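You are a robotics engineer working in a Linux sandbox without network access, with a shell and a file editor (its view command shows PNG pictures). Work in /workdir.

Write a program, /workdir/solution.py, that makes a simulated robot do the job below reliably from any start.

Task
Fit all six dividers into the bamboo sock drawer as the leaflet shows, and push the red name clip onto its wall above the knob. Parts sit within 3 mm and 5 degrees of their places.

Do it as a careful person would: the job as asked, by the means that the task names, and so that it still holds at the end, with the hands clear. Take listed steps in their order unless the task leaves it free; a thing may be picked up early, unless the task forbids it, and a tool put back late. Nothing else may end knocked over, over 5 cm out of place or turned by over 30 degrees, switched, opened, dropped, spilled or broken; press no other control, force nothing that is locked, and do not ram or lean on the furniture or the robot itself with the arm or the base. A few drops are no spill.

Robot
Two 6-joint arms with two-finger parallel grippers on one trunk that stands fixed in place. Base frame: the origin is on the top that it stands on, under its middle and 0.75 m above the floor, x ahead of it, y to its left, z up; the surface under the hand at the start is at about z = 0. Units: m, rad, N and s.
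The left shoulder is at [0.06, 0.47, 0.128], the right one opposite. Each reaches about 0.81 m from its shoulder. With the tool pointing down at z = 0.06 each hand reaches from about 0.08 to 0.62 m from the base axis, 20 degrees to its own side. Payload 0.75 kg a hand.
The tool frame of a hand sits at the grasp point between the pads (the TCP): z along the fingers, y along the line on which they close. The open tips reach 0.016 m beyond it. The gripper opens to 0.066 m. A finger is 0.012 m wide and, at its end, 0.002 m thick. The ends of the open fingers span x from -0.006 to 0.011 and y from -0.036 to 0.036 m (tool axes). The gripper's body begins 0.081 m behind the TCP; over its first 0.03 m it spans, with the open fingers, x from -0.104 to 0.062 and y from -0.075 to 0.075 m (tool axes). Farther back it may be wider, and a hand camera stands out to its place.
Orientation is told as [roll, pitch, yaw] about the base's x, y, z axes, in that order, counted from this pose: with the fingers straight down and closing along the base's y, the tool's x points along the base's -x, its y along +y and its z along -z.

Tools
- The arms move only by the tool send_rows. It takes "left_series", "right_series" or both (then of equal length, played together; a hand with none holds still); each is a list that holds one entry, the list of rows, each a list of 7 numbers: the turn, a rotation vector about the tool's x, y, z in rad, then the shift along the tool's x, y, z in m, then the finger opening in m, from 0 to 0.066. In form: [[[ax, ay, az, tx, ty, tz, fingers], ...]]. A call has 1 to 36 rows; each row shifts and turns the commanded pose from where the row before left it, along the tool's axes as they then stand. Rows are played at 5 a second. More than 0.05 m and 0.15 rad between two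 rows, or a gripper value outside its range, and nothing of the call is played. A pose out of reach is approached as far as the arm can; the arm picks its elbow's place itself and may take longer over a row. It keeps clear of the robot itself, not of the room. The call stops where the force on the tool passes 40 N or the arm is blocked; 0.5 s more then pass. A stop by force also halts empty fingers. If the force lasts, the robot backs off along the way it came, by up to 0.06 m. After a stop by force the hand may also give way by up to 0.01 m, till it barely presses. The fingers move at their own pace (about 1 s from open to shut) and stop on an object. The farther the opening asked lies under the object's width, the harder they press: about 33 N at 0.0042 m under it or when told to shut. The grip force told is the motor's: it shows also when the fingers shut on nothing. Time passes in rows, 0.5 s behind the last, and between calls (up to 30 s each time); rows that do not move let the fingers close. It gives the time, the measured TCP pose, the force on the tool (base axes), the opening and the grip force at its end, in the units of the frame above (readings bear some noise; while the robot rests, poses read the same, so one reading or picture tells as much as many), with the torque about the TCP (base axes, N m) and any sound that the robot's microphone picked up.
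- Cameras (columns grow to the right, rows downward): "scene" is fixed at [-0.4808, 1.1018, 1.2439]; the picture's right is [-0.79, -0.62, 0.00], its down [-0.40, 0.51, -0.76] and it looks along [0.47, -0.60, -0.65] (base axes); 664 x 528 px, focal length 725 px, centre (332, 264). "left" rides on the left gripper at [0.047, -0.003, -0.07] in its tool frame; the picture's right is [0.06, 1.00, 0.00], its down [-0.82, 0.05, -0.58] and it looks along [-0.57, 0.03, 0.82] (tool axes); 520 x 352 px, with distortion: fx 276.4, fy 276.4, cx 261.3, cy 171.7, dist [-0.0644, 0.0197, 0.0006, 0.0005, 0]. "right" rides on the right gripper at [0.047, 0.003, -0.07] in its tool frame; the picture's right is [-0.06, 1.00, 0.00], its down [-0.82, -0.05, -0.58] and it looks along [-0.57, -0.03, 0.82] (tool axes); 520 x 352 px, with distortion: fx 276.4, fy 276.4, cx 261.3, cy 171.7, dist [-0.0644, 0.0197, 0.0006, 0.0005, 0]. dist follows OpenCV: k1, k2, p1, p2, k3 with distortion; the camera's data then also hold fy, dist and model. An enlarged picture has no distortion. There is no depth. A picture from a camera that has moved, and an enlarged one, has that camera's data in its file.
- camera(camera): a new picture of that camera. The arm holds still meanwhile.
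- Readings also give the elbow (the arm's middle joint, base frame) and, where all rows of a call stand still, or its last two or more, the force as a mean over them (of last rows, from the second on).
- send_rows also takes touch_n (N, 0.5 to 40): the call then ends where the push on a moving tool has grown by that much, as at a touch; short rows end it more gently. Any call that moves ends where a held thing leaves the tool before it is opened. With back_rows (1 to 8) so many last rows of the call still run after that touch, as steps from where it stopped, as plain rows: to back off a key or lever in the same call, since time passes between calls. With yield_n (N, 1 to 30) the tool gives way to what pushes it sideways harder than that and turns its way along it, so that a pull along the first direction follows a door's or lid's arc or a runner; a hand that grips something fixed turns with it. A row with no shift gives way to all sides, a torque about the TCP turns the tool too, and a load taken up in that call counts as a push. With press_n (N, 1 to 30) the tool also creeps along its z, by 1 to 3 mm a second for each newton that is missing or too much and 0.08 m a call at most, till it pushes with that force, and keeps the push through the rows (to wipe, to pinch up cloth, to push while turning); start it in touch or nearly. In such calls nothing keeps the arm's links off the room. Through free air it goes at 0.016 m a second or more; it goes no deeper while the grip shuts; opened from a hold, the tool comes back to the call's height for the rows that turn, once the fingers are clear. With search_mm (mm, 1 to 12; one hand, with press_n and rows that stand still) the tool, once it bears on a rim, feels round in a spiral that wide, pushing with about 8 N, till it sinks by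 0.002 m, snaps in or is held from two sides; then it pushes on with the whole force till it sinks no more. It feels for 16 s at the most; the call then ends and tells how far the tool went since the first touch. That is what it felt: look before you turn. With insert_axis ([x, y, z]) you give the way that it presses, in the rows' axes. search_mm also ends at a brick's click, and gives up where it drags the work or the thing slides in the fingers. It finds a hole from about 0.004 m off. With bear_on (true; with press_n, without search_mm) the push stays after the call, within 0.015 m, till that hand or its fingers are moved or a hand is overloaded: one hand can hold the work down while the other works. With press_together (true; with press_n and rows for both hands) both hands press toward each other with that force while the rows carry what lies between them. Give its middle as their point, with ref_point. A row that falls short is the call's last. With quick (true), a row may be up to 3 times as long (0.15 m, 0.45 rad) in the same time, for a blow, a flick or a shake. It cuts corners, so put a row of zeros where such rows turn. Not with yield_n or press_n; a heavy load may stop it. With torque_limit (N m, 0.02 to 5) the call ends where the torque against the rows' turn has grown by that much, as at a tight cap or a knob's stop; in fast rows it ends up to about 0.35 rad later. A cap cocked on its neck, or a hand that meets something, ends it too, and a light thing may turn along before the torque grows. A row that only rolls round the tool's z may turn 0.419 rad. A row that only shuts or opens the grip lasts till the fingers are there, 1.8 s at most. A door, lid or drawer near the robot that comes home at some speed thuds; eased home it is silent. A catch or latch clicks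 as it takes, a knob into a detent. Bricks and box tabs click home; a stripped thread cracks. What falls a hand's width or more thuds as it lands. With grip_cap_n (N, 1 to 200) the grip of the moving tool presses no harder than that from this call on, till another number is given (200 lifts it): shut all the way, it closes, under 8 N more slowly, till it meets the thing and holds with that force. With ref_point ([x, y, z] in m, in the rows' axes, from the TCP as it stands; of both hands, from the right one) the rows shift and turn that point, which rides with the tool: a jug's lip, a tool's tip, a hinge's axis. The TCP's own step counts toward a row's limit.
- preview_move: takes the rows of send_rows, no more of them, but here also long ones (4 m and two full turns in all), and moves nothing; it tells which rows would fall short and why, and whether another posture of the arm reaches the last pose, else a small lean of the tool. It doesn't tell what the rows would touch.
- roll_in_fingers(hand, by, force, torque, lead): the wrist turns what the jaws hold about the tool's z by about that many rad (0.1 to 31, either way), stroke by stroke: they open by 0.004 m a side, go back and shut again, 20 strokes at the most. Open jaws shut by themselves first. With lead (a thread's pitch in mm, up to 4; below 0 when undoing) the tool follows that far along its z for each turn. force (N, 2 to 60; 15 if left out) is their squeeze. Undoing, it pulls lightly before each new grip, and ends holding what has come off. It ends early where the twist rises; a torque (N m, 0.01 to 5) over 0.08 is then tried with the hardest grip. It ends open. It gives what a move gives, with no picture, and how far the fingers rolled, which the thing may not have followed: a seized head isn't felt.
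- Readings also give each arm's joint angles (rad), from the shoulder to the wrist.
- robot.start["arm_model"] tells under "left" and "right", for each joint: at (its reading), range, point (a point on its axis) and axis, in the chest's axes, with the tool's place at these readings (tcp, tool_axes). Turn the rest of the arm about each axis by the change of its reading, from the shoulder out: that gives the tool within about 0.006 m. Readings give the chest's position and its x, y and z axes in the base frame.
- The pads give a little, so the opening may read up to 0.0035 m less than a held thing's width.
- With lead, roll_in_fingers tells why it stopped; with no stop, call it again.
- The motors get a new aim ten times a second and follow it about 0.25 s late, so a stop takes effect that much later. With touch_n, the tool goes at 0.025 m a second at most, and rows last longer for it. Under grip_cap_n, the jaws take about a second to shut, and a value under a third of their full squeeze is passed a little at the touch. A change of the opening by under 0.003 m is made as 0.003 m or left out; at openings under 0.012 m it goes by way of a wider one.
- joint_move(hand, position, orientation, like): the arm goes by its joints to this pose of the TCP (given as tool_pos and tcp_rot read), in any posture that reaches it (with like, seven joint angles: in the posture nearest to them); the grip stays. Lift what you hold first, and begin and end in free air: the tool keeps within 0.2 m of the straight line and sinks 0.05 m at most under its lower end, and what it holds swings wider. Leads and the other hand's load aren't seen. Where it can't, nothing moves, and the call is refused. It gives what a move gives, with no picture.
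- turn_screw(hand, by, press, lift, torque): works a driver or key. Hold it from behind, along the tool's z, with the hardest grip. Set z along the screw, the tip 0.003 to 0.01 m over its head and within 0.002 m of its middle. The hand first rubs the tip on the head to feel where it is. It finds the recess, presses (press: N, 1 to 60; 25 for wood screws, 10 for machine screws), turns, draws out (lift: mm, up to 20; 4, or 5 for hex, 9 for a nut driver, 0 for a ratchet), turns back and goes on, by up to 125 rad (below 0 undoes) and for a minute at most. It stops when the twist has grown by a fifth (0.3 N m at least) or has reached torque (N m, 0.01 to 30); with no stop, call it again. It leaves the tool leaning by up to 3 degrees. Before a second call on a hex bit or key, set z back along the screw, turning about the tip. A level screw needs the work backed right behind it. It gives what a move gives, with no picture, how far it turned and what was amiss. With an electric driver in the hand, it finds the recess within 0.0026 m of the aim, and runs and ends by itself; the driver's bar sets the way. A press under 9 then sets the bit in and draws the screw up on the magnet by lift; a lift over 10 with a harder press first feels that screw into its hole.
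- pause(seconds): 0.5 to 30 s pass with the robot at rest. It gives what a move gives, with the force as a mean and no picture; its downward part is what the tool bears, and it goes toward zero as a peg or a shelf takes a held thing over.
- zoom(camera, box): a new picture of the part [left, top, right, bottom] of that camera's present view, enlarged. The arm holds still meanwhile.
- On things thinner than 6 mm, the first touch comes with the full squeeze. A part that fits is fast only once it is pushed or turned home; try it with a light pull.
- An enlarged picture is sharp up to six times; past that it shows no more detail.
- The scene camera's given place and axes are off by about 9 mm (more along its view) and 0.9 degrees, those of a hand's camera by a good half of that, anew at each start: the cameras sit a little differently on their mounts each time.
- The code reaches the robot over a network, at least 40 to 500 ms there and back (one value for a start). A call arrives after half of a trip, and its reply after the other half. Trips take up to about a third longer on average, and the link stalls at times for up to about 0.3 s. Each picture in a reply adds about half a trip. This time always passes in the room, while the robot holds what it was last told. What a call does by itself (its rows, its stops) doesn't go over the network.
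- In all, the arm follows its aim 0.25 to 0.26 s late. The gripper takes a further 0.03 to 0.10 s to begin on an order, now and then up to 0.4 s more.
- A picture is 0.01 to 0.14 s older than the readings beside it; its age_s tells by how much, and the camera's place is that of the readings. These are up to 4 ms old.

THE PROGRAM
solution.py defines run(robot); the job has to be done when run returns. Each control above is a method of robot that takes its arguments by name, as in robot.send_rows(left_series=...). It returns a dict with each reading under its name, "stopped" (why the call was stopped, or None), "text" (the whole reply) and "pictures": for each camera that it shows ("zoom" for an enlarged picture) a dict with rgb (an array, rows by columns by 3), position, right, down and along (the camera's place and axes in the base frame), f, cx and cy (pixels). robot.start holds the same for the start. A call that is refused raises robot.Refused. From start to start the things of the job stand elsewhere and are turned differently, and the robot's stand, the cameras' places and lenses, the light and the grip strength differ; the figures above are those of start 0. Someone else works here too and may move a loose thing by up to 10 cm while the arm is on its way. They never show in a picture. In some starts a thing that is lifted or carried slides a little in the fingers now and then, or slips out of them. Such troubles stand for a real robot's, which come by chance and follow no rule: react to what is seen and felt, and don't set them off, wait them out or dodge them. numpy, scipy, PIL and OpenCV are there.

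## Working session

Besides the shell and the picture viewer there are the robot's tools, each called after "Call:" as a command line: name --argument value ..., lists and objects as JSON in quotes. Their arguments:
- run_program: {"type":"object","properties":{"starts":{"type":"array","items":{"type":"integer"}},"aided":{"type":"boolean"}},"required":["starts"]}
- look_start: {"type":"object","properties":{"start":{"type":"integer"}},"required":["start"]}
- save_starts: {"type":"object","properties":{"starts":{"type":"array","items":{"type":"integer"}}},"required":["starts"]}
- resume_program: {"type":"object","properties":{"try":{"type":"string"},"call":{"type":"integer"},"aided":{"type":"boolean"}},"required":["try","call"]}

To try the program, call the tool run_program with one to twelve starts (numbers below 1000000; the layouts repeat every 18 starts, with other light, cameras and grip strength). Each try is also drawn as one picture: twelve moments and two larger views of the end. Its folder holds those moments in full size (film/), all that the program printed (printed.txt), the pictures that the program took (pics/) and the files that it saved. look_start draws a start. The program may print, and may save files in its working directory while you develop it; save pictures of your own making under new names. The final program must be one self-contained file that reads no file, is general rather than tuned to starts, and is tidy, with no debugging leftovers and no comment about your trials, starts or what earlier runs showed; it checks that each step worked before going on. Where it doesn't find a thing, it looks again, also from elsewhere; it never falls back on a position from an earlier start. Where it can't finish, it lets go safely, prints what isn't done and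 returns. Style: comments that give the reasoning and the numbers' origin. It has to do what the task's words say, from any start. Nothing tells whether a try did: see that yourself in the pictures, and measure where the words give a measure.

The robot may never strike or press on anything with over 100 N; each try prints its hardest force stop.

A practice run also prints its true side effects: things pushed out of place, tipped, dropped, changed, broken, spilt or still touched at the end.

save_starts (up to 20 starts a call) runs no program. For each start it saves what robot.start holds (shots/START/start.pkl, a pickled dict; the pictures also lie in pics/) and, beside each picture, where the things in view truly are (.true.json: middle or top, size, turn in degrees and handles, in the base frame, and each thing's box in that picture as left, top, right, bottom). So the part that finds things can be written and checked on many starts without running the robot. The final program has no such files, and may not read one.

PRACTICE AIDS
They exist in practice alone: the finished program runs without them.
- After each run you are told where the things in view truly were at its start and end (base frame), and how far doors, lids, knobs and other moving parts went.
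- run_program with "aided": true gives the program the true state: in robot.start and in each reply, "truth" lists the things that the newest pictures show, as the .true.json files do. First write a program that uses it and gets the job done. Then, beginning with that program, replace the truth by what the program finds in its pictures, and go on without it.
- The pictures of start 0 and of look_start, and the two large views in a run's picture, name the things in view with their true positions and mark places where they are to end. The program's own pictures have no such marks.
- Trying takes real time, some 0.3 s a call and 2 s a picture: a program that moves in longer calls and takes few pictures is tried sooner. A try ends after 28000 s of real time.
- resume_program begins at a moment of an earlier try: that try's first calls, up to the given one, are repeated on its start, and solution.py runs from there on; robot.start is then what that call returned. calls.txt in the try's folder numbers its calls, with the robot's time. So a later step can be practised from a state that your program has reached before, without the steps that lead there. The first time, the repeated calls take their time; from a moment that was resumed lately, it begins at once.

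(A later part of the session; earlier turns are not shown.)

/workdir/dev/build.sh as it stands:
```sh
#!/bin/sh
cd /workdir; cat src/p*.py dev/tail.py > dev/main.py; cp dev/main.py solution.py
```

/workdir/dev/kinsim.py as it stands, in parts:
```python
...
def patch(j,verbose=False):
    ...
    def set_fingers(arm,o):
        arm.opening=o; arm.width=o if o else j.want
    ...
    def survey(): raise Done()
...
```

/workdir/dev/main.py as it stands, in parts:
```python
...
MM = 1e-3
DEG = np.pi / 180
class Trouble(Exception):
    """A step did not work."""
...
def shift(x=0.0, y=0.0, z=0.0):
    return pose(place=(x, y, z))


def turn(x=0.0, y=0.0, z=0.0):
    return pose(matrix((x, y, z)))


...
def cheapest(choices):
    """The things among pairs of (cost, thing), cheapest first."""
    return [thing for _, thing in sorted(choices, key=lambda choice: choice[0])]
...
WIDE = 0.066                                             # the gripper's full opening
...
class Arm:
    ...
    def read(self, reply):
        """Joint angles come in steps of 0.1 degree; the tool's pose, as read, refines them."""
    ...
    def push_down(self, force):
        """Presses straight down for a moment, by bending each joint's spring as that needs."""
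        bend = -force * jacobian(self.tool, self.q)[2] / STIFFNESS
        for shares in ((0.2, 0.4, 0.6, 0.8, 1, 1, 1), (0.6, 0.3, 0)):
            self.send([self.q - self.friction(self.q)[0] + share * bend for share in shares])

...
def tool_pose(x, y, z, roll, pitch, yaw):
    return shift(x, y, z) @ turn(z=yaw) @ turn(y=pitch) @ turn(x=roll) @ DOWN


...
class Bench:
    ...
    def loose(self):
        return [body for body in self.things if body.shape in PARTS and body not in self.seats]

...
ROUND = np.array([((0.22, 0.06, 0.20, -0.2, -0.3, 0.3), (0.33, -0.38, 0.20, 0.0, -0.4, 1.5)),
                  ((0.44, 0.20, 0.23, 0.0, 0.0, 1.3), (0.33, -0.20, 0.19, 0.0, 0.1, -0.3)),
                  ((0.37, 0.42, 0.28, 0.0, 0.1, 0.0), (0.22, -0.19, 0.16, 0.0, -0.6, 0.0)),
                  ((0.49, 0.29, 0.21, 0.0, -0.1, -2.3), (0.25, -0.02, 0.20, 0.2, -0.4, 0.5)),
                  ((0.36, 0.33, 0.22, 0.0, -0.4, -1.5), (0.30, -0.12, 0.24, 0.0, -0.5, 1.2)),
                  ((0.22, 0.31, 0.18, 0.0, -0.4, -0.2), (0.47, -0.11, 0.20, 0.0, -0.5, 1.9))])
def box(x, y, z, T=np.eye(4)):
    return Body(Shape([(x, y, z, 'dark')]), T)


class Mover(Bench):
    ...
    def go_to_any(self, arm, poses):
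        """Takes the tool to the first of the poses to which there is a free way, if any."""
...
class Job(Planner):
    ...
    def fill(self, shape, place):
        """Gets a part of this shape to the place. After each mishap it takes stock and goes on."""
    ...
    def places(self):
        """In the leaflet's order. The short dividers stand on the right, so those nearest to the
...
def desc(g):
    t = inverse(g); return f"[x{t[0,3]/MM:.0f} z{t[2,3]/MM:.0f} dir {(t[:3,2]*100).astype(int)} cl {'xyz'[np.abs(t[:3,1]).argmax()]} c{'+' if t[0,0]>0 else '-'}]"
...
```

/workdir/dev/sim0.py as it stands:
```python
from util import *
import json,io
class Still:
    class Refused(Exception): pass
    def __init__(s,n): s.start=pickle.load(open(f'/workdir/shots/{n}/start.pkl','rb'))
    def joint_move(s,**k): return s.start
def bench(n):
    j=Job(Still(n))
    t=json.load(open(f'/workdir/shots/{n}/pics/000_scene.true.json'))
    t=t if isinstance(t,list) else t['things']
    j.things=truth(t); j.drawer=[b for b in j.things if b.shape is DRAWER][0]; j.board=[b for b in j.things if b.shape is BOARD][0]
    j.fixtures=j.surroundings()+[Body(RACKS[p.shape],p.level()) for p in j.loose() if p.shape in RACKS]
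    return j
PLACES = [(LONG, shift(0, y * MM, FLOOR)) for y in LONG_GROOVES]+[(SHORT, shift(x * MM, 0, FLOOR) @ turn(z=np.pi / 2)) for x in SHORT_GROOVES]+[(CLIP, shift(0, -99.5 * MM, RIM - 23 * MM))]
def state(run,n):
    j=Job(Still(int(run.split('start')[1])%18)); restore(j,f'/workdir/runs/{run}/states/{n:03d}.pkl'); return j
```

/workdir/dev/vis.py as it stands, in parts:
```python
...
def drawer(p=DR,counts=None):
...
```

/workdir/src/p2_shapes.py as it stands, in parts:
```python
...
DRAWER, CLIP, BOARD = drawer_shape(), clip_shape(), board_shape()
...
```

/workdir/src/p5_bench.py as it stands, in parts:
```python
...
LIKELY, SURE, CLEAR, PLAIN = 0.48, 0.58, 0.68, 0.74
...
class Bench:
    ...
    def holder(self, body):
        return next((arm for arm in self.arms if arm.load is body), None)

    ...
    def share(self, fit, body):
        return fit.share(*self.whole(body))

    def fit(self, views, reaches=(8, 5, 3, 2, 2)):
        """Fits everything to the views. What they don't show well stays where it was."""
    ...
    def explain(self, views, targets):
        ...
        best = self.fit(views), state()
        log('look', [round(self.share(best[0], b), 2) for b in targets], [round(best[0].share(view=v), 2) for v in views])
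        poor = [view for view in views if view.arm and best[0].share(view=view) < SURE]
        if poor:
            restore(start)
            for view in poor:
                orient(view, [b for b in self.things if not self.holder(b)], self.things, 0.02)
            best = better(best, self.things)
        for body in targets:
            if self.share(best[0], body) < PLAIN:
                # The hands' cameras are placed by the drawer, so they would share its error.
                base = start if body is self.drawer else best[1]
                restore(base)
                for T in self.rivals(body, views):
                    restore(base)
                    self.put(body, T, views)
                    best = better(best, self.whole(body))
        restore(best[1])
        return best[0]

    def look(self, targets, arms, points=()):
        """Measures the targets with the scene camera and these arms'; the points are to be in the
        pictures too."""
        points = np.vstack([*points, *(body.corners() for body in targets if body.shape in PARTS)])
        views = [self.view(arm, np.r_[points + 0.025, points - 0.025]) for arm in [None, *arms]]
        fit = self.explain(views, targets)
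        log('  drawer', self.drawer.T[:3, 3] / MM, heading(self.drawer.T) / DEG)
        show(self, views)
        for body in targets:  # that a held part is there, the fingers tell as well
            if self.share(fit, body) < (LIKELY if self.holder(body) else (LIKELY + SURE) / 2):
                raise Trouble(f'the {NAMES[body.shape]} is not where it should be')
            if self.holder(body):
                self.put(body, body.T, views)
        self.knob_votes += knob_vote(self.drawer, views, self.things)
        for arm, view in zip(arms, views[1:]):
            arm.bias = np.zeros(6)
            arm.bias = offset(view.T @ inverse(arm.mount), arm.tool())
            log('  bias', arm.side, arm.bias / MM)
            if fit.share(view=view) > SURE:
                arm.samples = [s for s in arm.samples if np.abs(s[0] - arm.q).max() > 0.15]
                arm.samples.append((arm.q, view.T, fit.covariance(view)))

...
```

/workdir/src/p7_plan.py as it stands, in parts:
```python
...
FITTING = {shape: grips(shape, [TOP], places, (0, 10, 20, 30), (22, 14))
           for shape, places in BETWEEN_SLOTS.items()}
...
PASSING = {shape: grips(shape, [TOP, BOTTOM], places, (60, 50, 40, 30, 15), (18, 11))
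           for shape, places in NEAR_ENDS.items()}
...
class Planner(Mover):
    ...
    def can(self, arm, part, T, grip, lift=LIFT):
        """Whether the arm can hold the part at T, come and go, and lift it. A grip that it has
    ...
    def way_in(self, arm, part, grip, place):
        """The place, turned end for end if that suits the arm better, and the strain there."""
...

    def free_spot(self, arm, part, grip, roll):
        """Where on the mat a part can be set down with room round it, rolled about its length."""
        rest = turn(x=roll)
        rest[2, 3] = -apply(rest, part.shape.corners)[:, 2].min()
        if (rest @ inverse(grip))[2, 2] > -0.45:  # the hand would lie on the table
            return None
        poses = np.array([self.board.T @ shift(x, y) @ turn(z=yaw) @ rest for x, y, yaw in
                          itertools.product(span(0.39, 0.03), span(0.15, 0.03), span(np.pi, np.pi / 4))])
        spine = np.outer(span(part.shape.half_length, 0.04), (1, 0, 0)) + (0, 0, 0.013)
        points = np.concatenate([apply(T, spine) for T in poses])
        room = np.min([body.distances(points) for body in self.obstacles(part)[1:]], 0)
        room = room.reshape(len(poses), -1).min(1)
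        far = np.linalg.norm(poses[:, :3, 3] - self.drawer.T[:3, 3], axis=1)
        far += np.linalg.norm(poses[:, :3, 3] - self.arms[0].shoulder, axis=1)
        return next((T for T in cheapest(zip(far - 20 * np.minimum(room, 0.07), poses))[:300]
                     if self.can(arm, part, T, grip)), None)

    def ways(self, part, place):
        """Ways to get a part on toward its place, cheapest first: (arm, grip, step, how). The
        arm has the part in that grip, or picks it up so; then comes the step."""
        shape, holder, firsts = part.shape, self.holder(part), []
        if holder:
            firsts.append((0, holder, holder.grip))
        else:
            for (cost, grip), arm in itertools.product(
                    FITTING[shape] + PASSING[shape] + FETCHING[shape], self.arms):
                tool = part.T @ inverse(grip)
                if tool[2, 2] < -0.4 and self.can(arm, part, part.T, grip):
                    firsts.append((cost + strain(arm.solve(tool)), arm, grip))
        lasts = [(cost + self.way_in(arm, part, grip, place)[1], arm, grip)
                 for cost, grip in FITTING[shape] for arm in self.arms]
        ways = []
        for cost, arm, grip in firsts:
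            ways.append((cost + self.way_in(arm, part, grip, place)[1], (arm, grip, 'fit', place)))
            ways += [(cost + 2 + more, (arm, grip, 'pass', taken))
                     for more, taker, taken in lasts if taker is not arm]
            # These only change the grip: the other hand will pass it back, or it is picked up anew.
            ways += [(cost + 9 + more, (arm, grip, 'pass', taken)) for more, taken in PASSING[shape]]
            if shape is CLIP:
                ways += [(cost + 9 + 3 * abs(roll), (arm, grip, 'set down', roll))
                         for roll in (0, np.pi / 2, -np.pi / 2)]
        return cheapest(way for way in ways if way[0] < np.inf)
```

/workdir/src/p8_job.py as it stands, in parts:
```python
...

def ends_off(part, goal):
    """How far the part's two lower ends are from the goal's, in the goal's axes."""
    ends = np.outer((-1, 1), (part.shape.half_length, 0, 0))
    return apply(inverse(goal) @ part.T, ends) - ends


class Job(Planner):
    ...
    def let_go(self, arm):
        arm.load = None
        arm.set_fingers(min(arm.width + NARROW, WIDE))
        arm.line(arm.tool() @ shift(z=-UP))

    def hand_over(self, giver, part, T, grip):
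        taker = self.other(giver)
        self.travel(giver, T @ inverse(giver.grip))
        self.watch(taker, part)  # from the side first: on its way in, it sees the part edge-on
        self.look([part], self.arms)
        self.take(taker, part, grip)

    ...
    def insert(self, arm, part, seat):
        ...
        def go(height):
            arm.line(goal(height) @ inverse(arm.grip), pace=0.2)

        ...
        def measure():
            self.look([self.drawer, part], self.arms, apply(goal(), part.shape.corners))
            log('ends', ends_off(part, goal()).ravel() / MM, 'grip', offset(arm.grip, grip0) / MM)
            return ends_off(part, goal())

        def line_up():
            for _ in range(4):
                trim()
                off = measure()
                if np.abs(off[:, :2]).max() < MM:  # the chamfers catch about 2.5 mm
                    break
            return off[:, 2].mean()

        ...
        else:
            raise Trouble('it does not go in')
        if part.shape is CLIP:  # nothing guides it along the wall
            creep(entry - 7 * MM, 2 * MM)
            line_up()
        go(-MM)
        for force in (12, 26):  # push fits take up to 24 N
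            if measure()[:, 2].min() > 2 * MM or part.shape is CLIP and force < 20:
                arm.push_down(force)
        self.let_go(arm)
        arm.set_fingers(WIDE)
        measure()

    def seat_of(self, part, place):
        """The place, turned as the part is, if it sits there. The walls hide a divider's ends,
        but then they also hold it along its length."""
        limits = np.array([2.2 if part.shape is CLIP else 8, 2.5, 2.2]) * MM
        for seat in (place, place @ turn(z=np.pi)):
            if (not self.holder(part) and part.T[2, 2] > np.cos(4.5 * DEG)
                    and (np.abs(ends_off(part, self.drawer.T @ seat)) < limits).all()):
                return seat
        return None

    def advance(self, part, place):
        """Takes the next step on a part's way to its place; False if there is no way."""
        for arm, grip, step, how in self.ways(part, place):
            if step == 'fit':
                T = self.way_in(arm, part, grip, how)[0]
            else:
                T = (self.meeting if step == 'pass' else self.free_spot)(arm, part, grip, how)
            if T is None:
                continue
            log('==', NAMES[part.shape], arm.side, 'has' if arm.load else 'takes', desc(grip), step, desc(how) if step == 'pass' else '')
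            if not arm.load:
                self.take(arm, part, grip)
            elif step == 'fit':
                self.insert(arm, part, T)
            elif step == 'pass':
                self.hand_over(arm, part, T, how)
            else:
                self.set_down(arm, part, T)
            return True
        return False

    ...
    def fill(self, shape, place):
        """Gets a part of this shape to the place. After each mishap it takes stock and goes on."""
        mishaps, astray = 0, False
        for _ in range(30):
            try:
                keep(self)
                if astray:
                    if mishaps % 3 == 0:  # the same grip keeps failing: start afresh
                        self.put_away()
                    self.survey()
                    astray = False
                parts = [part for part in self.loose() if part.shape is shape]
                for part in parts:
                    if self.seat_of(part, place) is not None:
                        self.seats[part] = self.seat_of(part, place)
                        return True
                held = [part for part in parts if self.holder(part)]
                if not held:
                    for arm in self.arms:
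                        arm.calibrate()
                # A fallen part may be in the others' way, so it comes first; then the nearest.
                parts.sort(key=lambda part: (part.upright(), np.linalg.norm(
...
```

View /workdir/runs/015_start23/looks/440.jpg

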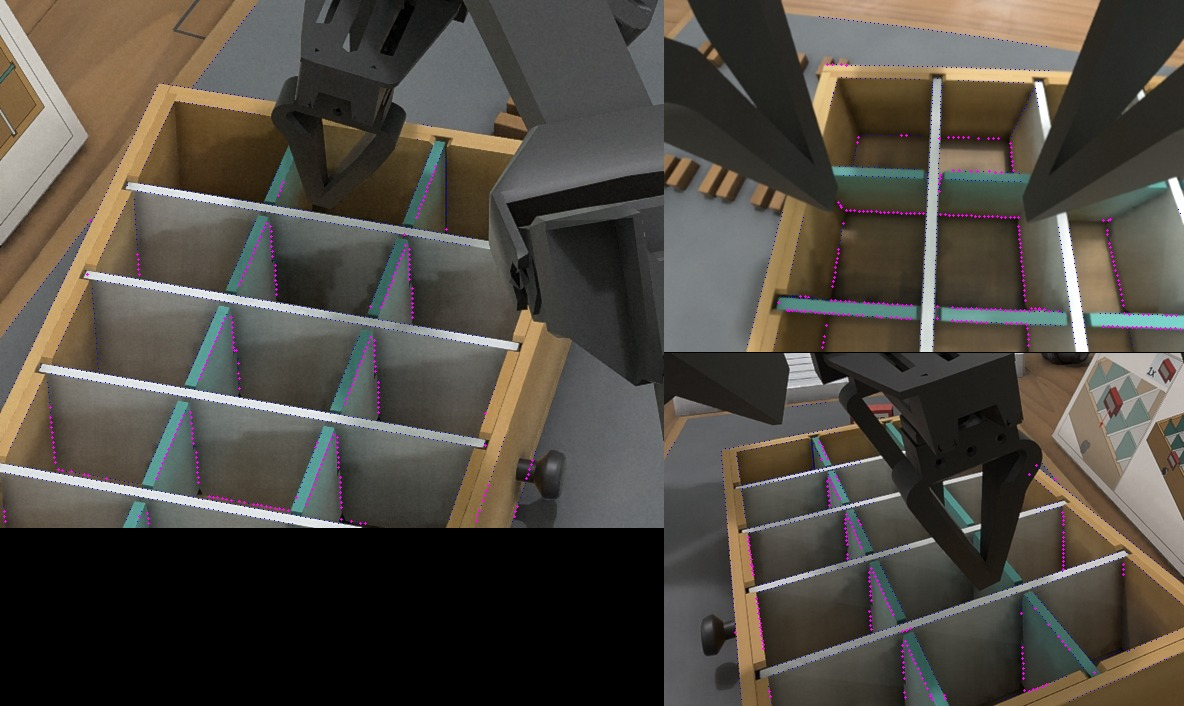

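```bash
cd /workdir && cp -r src src_v15 && python3 - <<'E'
def sub(p,a,b):
    s=open(p).read(); assert s.count(a)==1,(p,a,s.count(a)); open(p,'w').write(s.replace(a,b))
P='src/p5_bench.py'
sub(P,'''        for body in targets:  # that a held part is there, the fingers tell as well
            if self.share(fit, body) < (LIKELY if self.holder(body) else (LIKELY + SURE) / 2):
                raise''','''        for body in targets:
            # That a held part is there, the fingers tell as well. One plain view from close by
            # will do too: the scene camera sees the board's left end only through the clear box.
            least = LIKELY if self.holder(body) else (LIKELY + SURE) / 2
            if (self.share(fit, body) < least
                    and max(fit.share(body, view=view) for view in views[1:]) < PLAIN):
                raise''')
P='src/p8_job.py'
sub(P,'''def ends_off(part, goal):
    """How far the part's two lower ends are from the goal's, in the goal's axes."""
    ends = np.outer((-1, 1), (part.shape.half_length, 0, 0))
''','''def ends_off(part, goal, height=0.0):
    """How far the part's two ends, so high above its foot, are from the goal's, in its axes."""
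    ends = np.outer((-1, 1), (part.shape.half_length, 0, 0)) + (0, 0, height)
''')
sub(P,'''                arm.push_down(force)
        self.let_go(arm)
        arm.set_fingers(WIDE)
        measure()

    def seat_of(self, part, place):
        """The place, turned as the part is, if it sits there. The walls hide a divider's ends,
        but then they also hold it along its length."""
        limits = np.array([2.2 if part.shape is CLIP else 8, 2.5, 2.2]) * MM
        for seat in (place, place @ turn(z=np.pi)):
            if (not self.holder(part) and part.T[2, 2] > np.cos(4.5 * DEG)
                    and (np.abs(ends_off(part, self.drawer.T @ seat)) < limits).all()):
                return seat
        return None
''','''                arm.push_down(force)
        for _ in range(3):  # the push may have shifted the clip along the wall
            if part.shape is not CLIP or np.abs(measure()[:, 0]).max() < 1.3 * MM:
                break
            go(4 * MM)
            line_up()
            go(-MM)
        self.let_go(arm)
        arm.set_fingers(WIDE)
        measure()
        if self.seat_of(part, seat) is None:
            raise Trouble('it does not seem to sit in its place')

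    def seat_of(self, part, place):
        """The place, turned as the part is, if it sits there. Only its top shows well. With that
        in place, the grooves hold a divider upright and along its length; for the clip, the
        task's 3 mm along the wall are cut by what the measurement may be off."""
        limits = np.array([2.2 if part.shape is CLIP else 8, 2.5, 2.7]) * MM
        for seat in (place, place @ turn(z=np.pi)):
            off = ends_off(part, self.drawer.T @ seat, part.shape.height)
            if not self.holder(part) and part.T[2, 2] > 0.99 and (np.abs(off) < limits).all():
                return seat
        return None
''')
sub(P,'''                T = (self.meeting if step == 'pass' else self.free_spot)(arm, part, grip, how)
''','''                T = (self.meeting if step == 'pass' else self.free_spot)(arm, part, grip, *how)
''')
sub(P,'''                T = self.way_in(arm, part, grip, how)[0]''','''                T = self.way_in(arm, part, grip, place)[0]''')
sub(P,"desc(how) if","desc(how[0]) if")
sub(P,"self.hand_over(arm, part, T, how)","self.hand_over(arm, part, T, *how)")
sub(P,'''                self.survey()
                break
            except''','''                self.survey()
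                if abs(self.knob_votes) < 0.4:  # what one fair view of a long wall gives
                    raise Trouble('the knob is not to be seen')
                break
            except''')
P='src/p7_plan.py'
sub(P,'''    def free_spot(self, arm, part, grip, roll):
        """Where on the mat a part can be set down with room round it, rolled about its length."""
''','''    def free_spot(self, arm, part, grip, roll, takers=()):
        """Where on the mat a part can be set down with room round it, rolled about its length,
        so that one of the takers (arm, grip), if any are given, can pick it up."""
''')
sub(P,'''        far += np.linalg.norm(poses[:, :3, 3] - self.arms[0].shoulder, axis=1)
        return next((T for T in cheapest(zip(far - 20 * np.minimum(room, 0.07), poses))[:300]
                     if self.can(arm, part, T, grip)), None)
''','''        far += np.linalg.norm(poses[:, :3, 3] - arm.shoulder, axis=1)
        roomy = room > 0.03
        for T in cheapest(zip((far - 20 * np.minimum(room, 0.07))[roomy], poses[roomy])):
            if self.can(arm, part, T, grip) and (
                    not takers or any(self.can(taker, part, T, taken) for taker, taken in takers)):
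                return T
        return None
''')
sub(P,'''                 for cost, grip in FITTING[shape] for arm in self.arms]
        ways = []
        for cost, arm, grip in firsts:
            ways.append((cost + self.way_in(arm, part, grip, place)[1], (arm, grip, 'fit', place)))
            ways += [(cost + 2 + more, (arm, grip, 'pass', taken))
                     for more, taker, taken in lasts if taker is not arm]
            # These only change the grip: the other hand will pass it back, or it is picked up anew.
            ways += [(cost + 9 + more, (arm, grip, 'pass', taken)) for more, taken in PASSING[shape]]
            if shape is CLIP:
                ways += [(cost + 9 + 3 * abs(roll), (arm, grip, 'set down', roll))
                         for roll in (0, np.pi / 2, -np.pi / 2)]
''','''                 for cost, grip in FITTING[shape] for arm in self.arms]
        takers, ways = [(arm, grip) for cost, arm, grip in lasts if cost < np.inf], []
        for cost, arm, grip in firsts if takers else ():
            steps = [(self.way_in(arm, part, grip, place)[1], 'fit', ())]
            steps += [(2 + more, 'pass', [taken]) for more, taker, taken in lasts if taker is not arm]
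            # These only change the grip: the other hand will pass it back, or it is picked up anew.
            steps += [(9 + more, 'pass', [taken]) for more, taken in PASSING[shape]]
            if shape is CLIP:  # from its back, it gets upright by way of its side
                steps += [(9, 'set down', (0, takers)), (14, 'set down', [np.pi / 2]),
                          (14, 'set down', [-np.pi / 2])]
            ways += [(cost + more, (arm, grip, step, how)) for more, step, how in steps]
''')
E
sh dev/build.sh; cat dev/kinsim.py
```

```text
"""Kinematic stand-in: perfect arms, no pictures; checks the planning."""
from sim0 import *
import io
def patch(j,verbose=False):
    def follow(arm,path):
        for q in path:
            c=arm.clearance(q,j.other(arm).bodies(),loaded=False)
            if c<j.worst: j.worst=c; j.where=[f.name for f in __import__('traceback').extract_stack()][-5:-1]+[arm.side]
        arm.q=path[-1]; arm.width=arm.width if arm.load else arm.opening
        if arm.load: arm.load.T=arm.tool()@arm.grip
    def set_fingers(arm,o):
        arm.opening=o; arm.width=o if o else j.want
    Arm.follow=follow; Arm.set_fingers=set_fingers; Arm.trim=lambda *a,**k:None; Arm.push_down=lambda *a:None
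    j.look=lambda *a,**k:None; j.worst=1
    take=j.take
    def t(arm,part,grip):
        j.want=width_in(part.shape,grip)-MM; take(arm,part,grip)
    j.take=t
    def survey(): raise Done()
    j.survey=survey; j.back_off=lambda:None
    def lg(*a):
        if a[0]=='TROUBLE' or verbose and a[0]=='==' and a[3]=='has': print('  ',*a[1:])
        elif a[0]=='==' and a[3]=='has':
            g=inverse(j.arms[a[2]=='right'].grip); print(f"{a[2][0]}{abs(g[0,3])/MM:.0f}/{np.arccos(min(1,-g[2,2]))/DEG:.0f}{dict(fit=';').get(a[5],'>')}",end=' ')
    main.log=lg
if __name__=='__main__':
    for n in map(int,sys.argv[1:]):
        j=bench(n); patch(j); print('start',n,end=': '); t0=time.time()
        ok=[j.go_to_any(a,[tool_pose(*p)]) for pair in ROUND for a,p in sorted(zip(j.arms,pair),key=lambda e:-abs(e[1][1]))]
        if not all(ok): print('round',ok)
        try:
            for shape,place in j.places(): j.fill(shape,place)
        except Done: pass
        print(f'  {time.time()-t0:.0f}s worst {j.worst/MM:.0f}',j.where,[j.park(a) for a in j.arms])
```

```bash
cd /workdir/dev && cat > t27.py <<'E'
from kinsim import *
rng=np.random.default_rng(int(sys.argv[1]))
for n in range(18):
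    j=bench(n); patch(j); print('start',n,end=': '); t0=time.time()
    if int(sys.argv[1]):
        d=rng.uniform(-1,1,2)*(.05,.08); j.drawer.T=shift(*d)@j.drawer.T@turn(z=np.pi*rng.integers(2)); print(d.round(2),end=' ')
    for b in j.loose():
        if b.shape is not CLIP: j.things.remove(b)
    [j.go_to_any(a,[tool_pose(*p)]) for pair in ROUND for a,p in sorted(zip(j.arms,pair),key=lambda e:-abs(e[1][1]))]
    try: print(j.fill(*list(j.places())[-1]),end=' ')
    except Done: pass
    print(f'  {time.time()-t0:.0f}s worst {j.worst/MM:.0f}',(j.drawer.T@PLACES[-1][1])[:2,3])
E
python3 t27.py 0 > /tmp/a0 & python3 t27.py 1 > /tmp/a1; wait; cat /tmp/a0 /tmp/a1
```

```text
start 0: l2/10; True   2s worst 82 [0.31 0.11]
start 1: l0/0; True   2s worst 75 [0.31 0.17]
start 2: l2/10; True   2s worst 45 [0.28 0.14]
start 3: l0/0; True   2s worst 52 [0.36 0.03]
start 4: l0/0; True   2s worst 53 [0.38 0.25]
start 5: l0/0; True   2s worst 38 [0.32 0.14]
start 6: l0/0; True   3s worst 40 [0.31 0.16]
start 7: l3/20; True   2s worst 34 [ 0.39 -0.03]
start 8: l0/0; True   3s worst 49 [0.32 0.05]
start 9: l0/0; True   2s worst 78 [0.43 0.1 ]
start 10: l0/45> l0/0; True   2s worst 72 [0.35 0.19]
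start 11: l3/20; True   1s worst 25 [0.46 0.21]
start 12: l2/10; True   2s worst 79 [0.3  0.23]
start 13: l0/0; True   3s worst 73 [0.31 0.19]
start 14: l0/0; True   1s worst 71 [0.36 0.23]
start 15: l0/0; True   2s worst 39 [0.35 0.14]
start 16: l0/0; True   2s worst 75 [0.35 0.21]
start 17: l3/20; True   2s worst 70 [0.26 0.08]
start 0: [0.   0.07] l2/10; True   2s worst 83 [0.31 0.18]
start 1: [ 0.04 -0.03] l0/0; True   2s worst 72 [0.35 0.14]
start 2: [-0.01  0.05] l2/10; True   2s worst 49 [0.27 0.19]
start 3: [ 0.   -0.08] l3/20; True   3s worst 37 [ 0.37 -0.04]
start 4: [0.03 0.01] l0/0; True   2s worst 53 [0.35 0.06]
start 5: [ 0.03 -0.03] l0/0; True   2s worst 38 [0.35 0.1 ]
start 6: [-0.   -0.06] l0/0; True   2s worst 40 [0.3 0.1]
start 7: [-0.03 -0.04] l5/30; True   3s worst 36 [ 0.36 -0.07]
start 8: [ 0.03 -0.04] l0/0; True   3s worst 15 [0.35 0.01]
start 9: [0.05 0.07] l0/0; True   1s worst 19 [0.48 0.17]
start 10: [0.02 0.01] l0/45> l3/20; True   2s worst 31 [0.4 0. ]
start 11: [-0.03  0.08] l3/20; True   1s worst 48 [0.42 0.29]
start 12: [ 0.   -0.06] l2/10; True   4s worst 80 [0.3  0.17]
start 13: [0.03 0.02] l3/20; True   2s worst 40 [0.41 0.02]
start 14: [ 0.04 -0.07] l5/30; True   3s worst 26 [ 0.4  -0.04]
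start 15: [-0.   -0.07] l5/30; True   2s worst 63 [0.54 0.08]
start 16: [0.01 0.06] l0/0; True   1s worst 75 [0.36 0.26]
start 17: [-0.02  0.05] l3/20; True   1s worst 24 [0.44 0.14]
```

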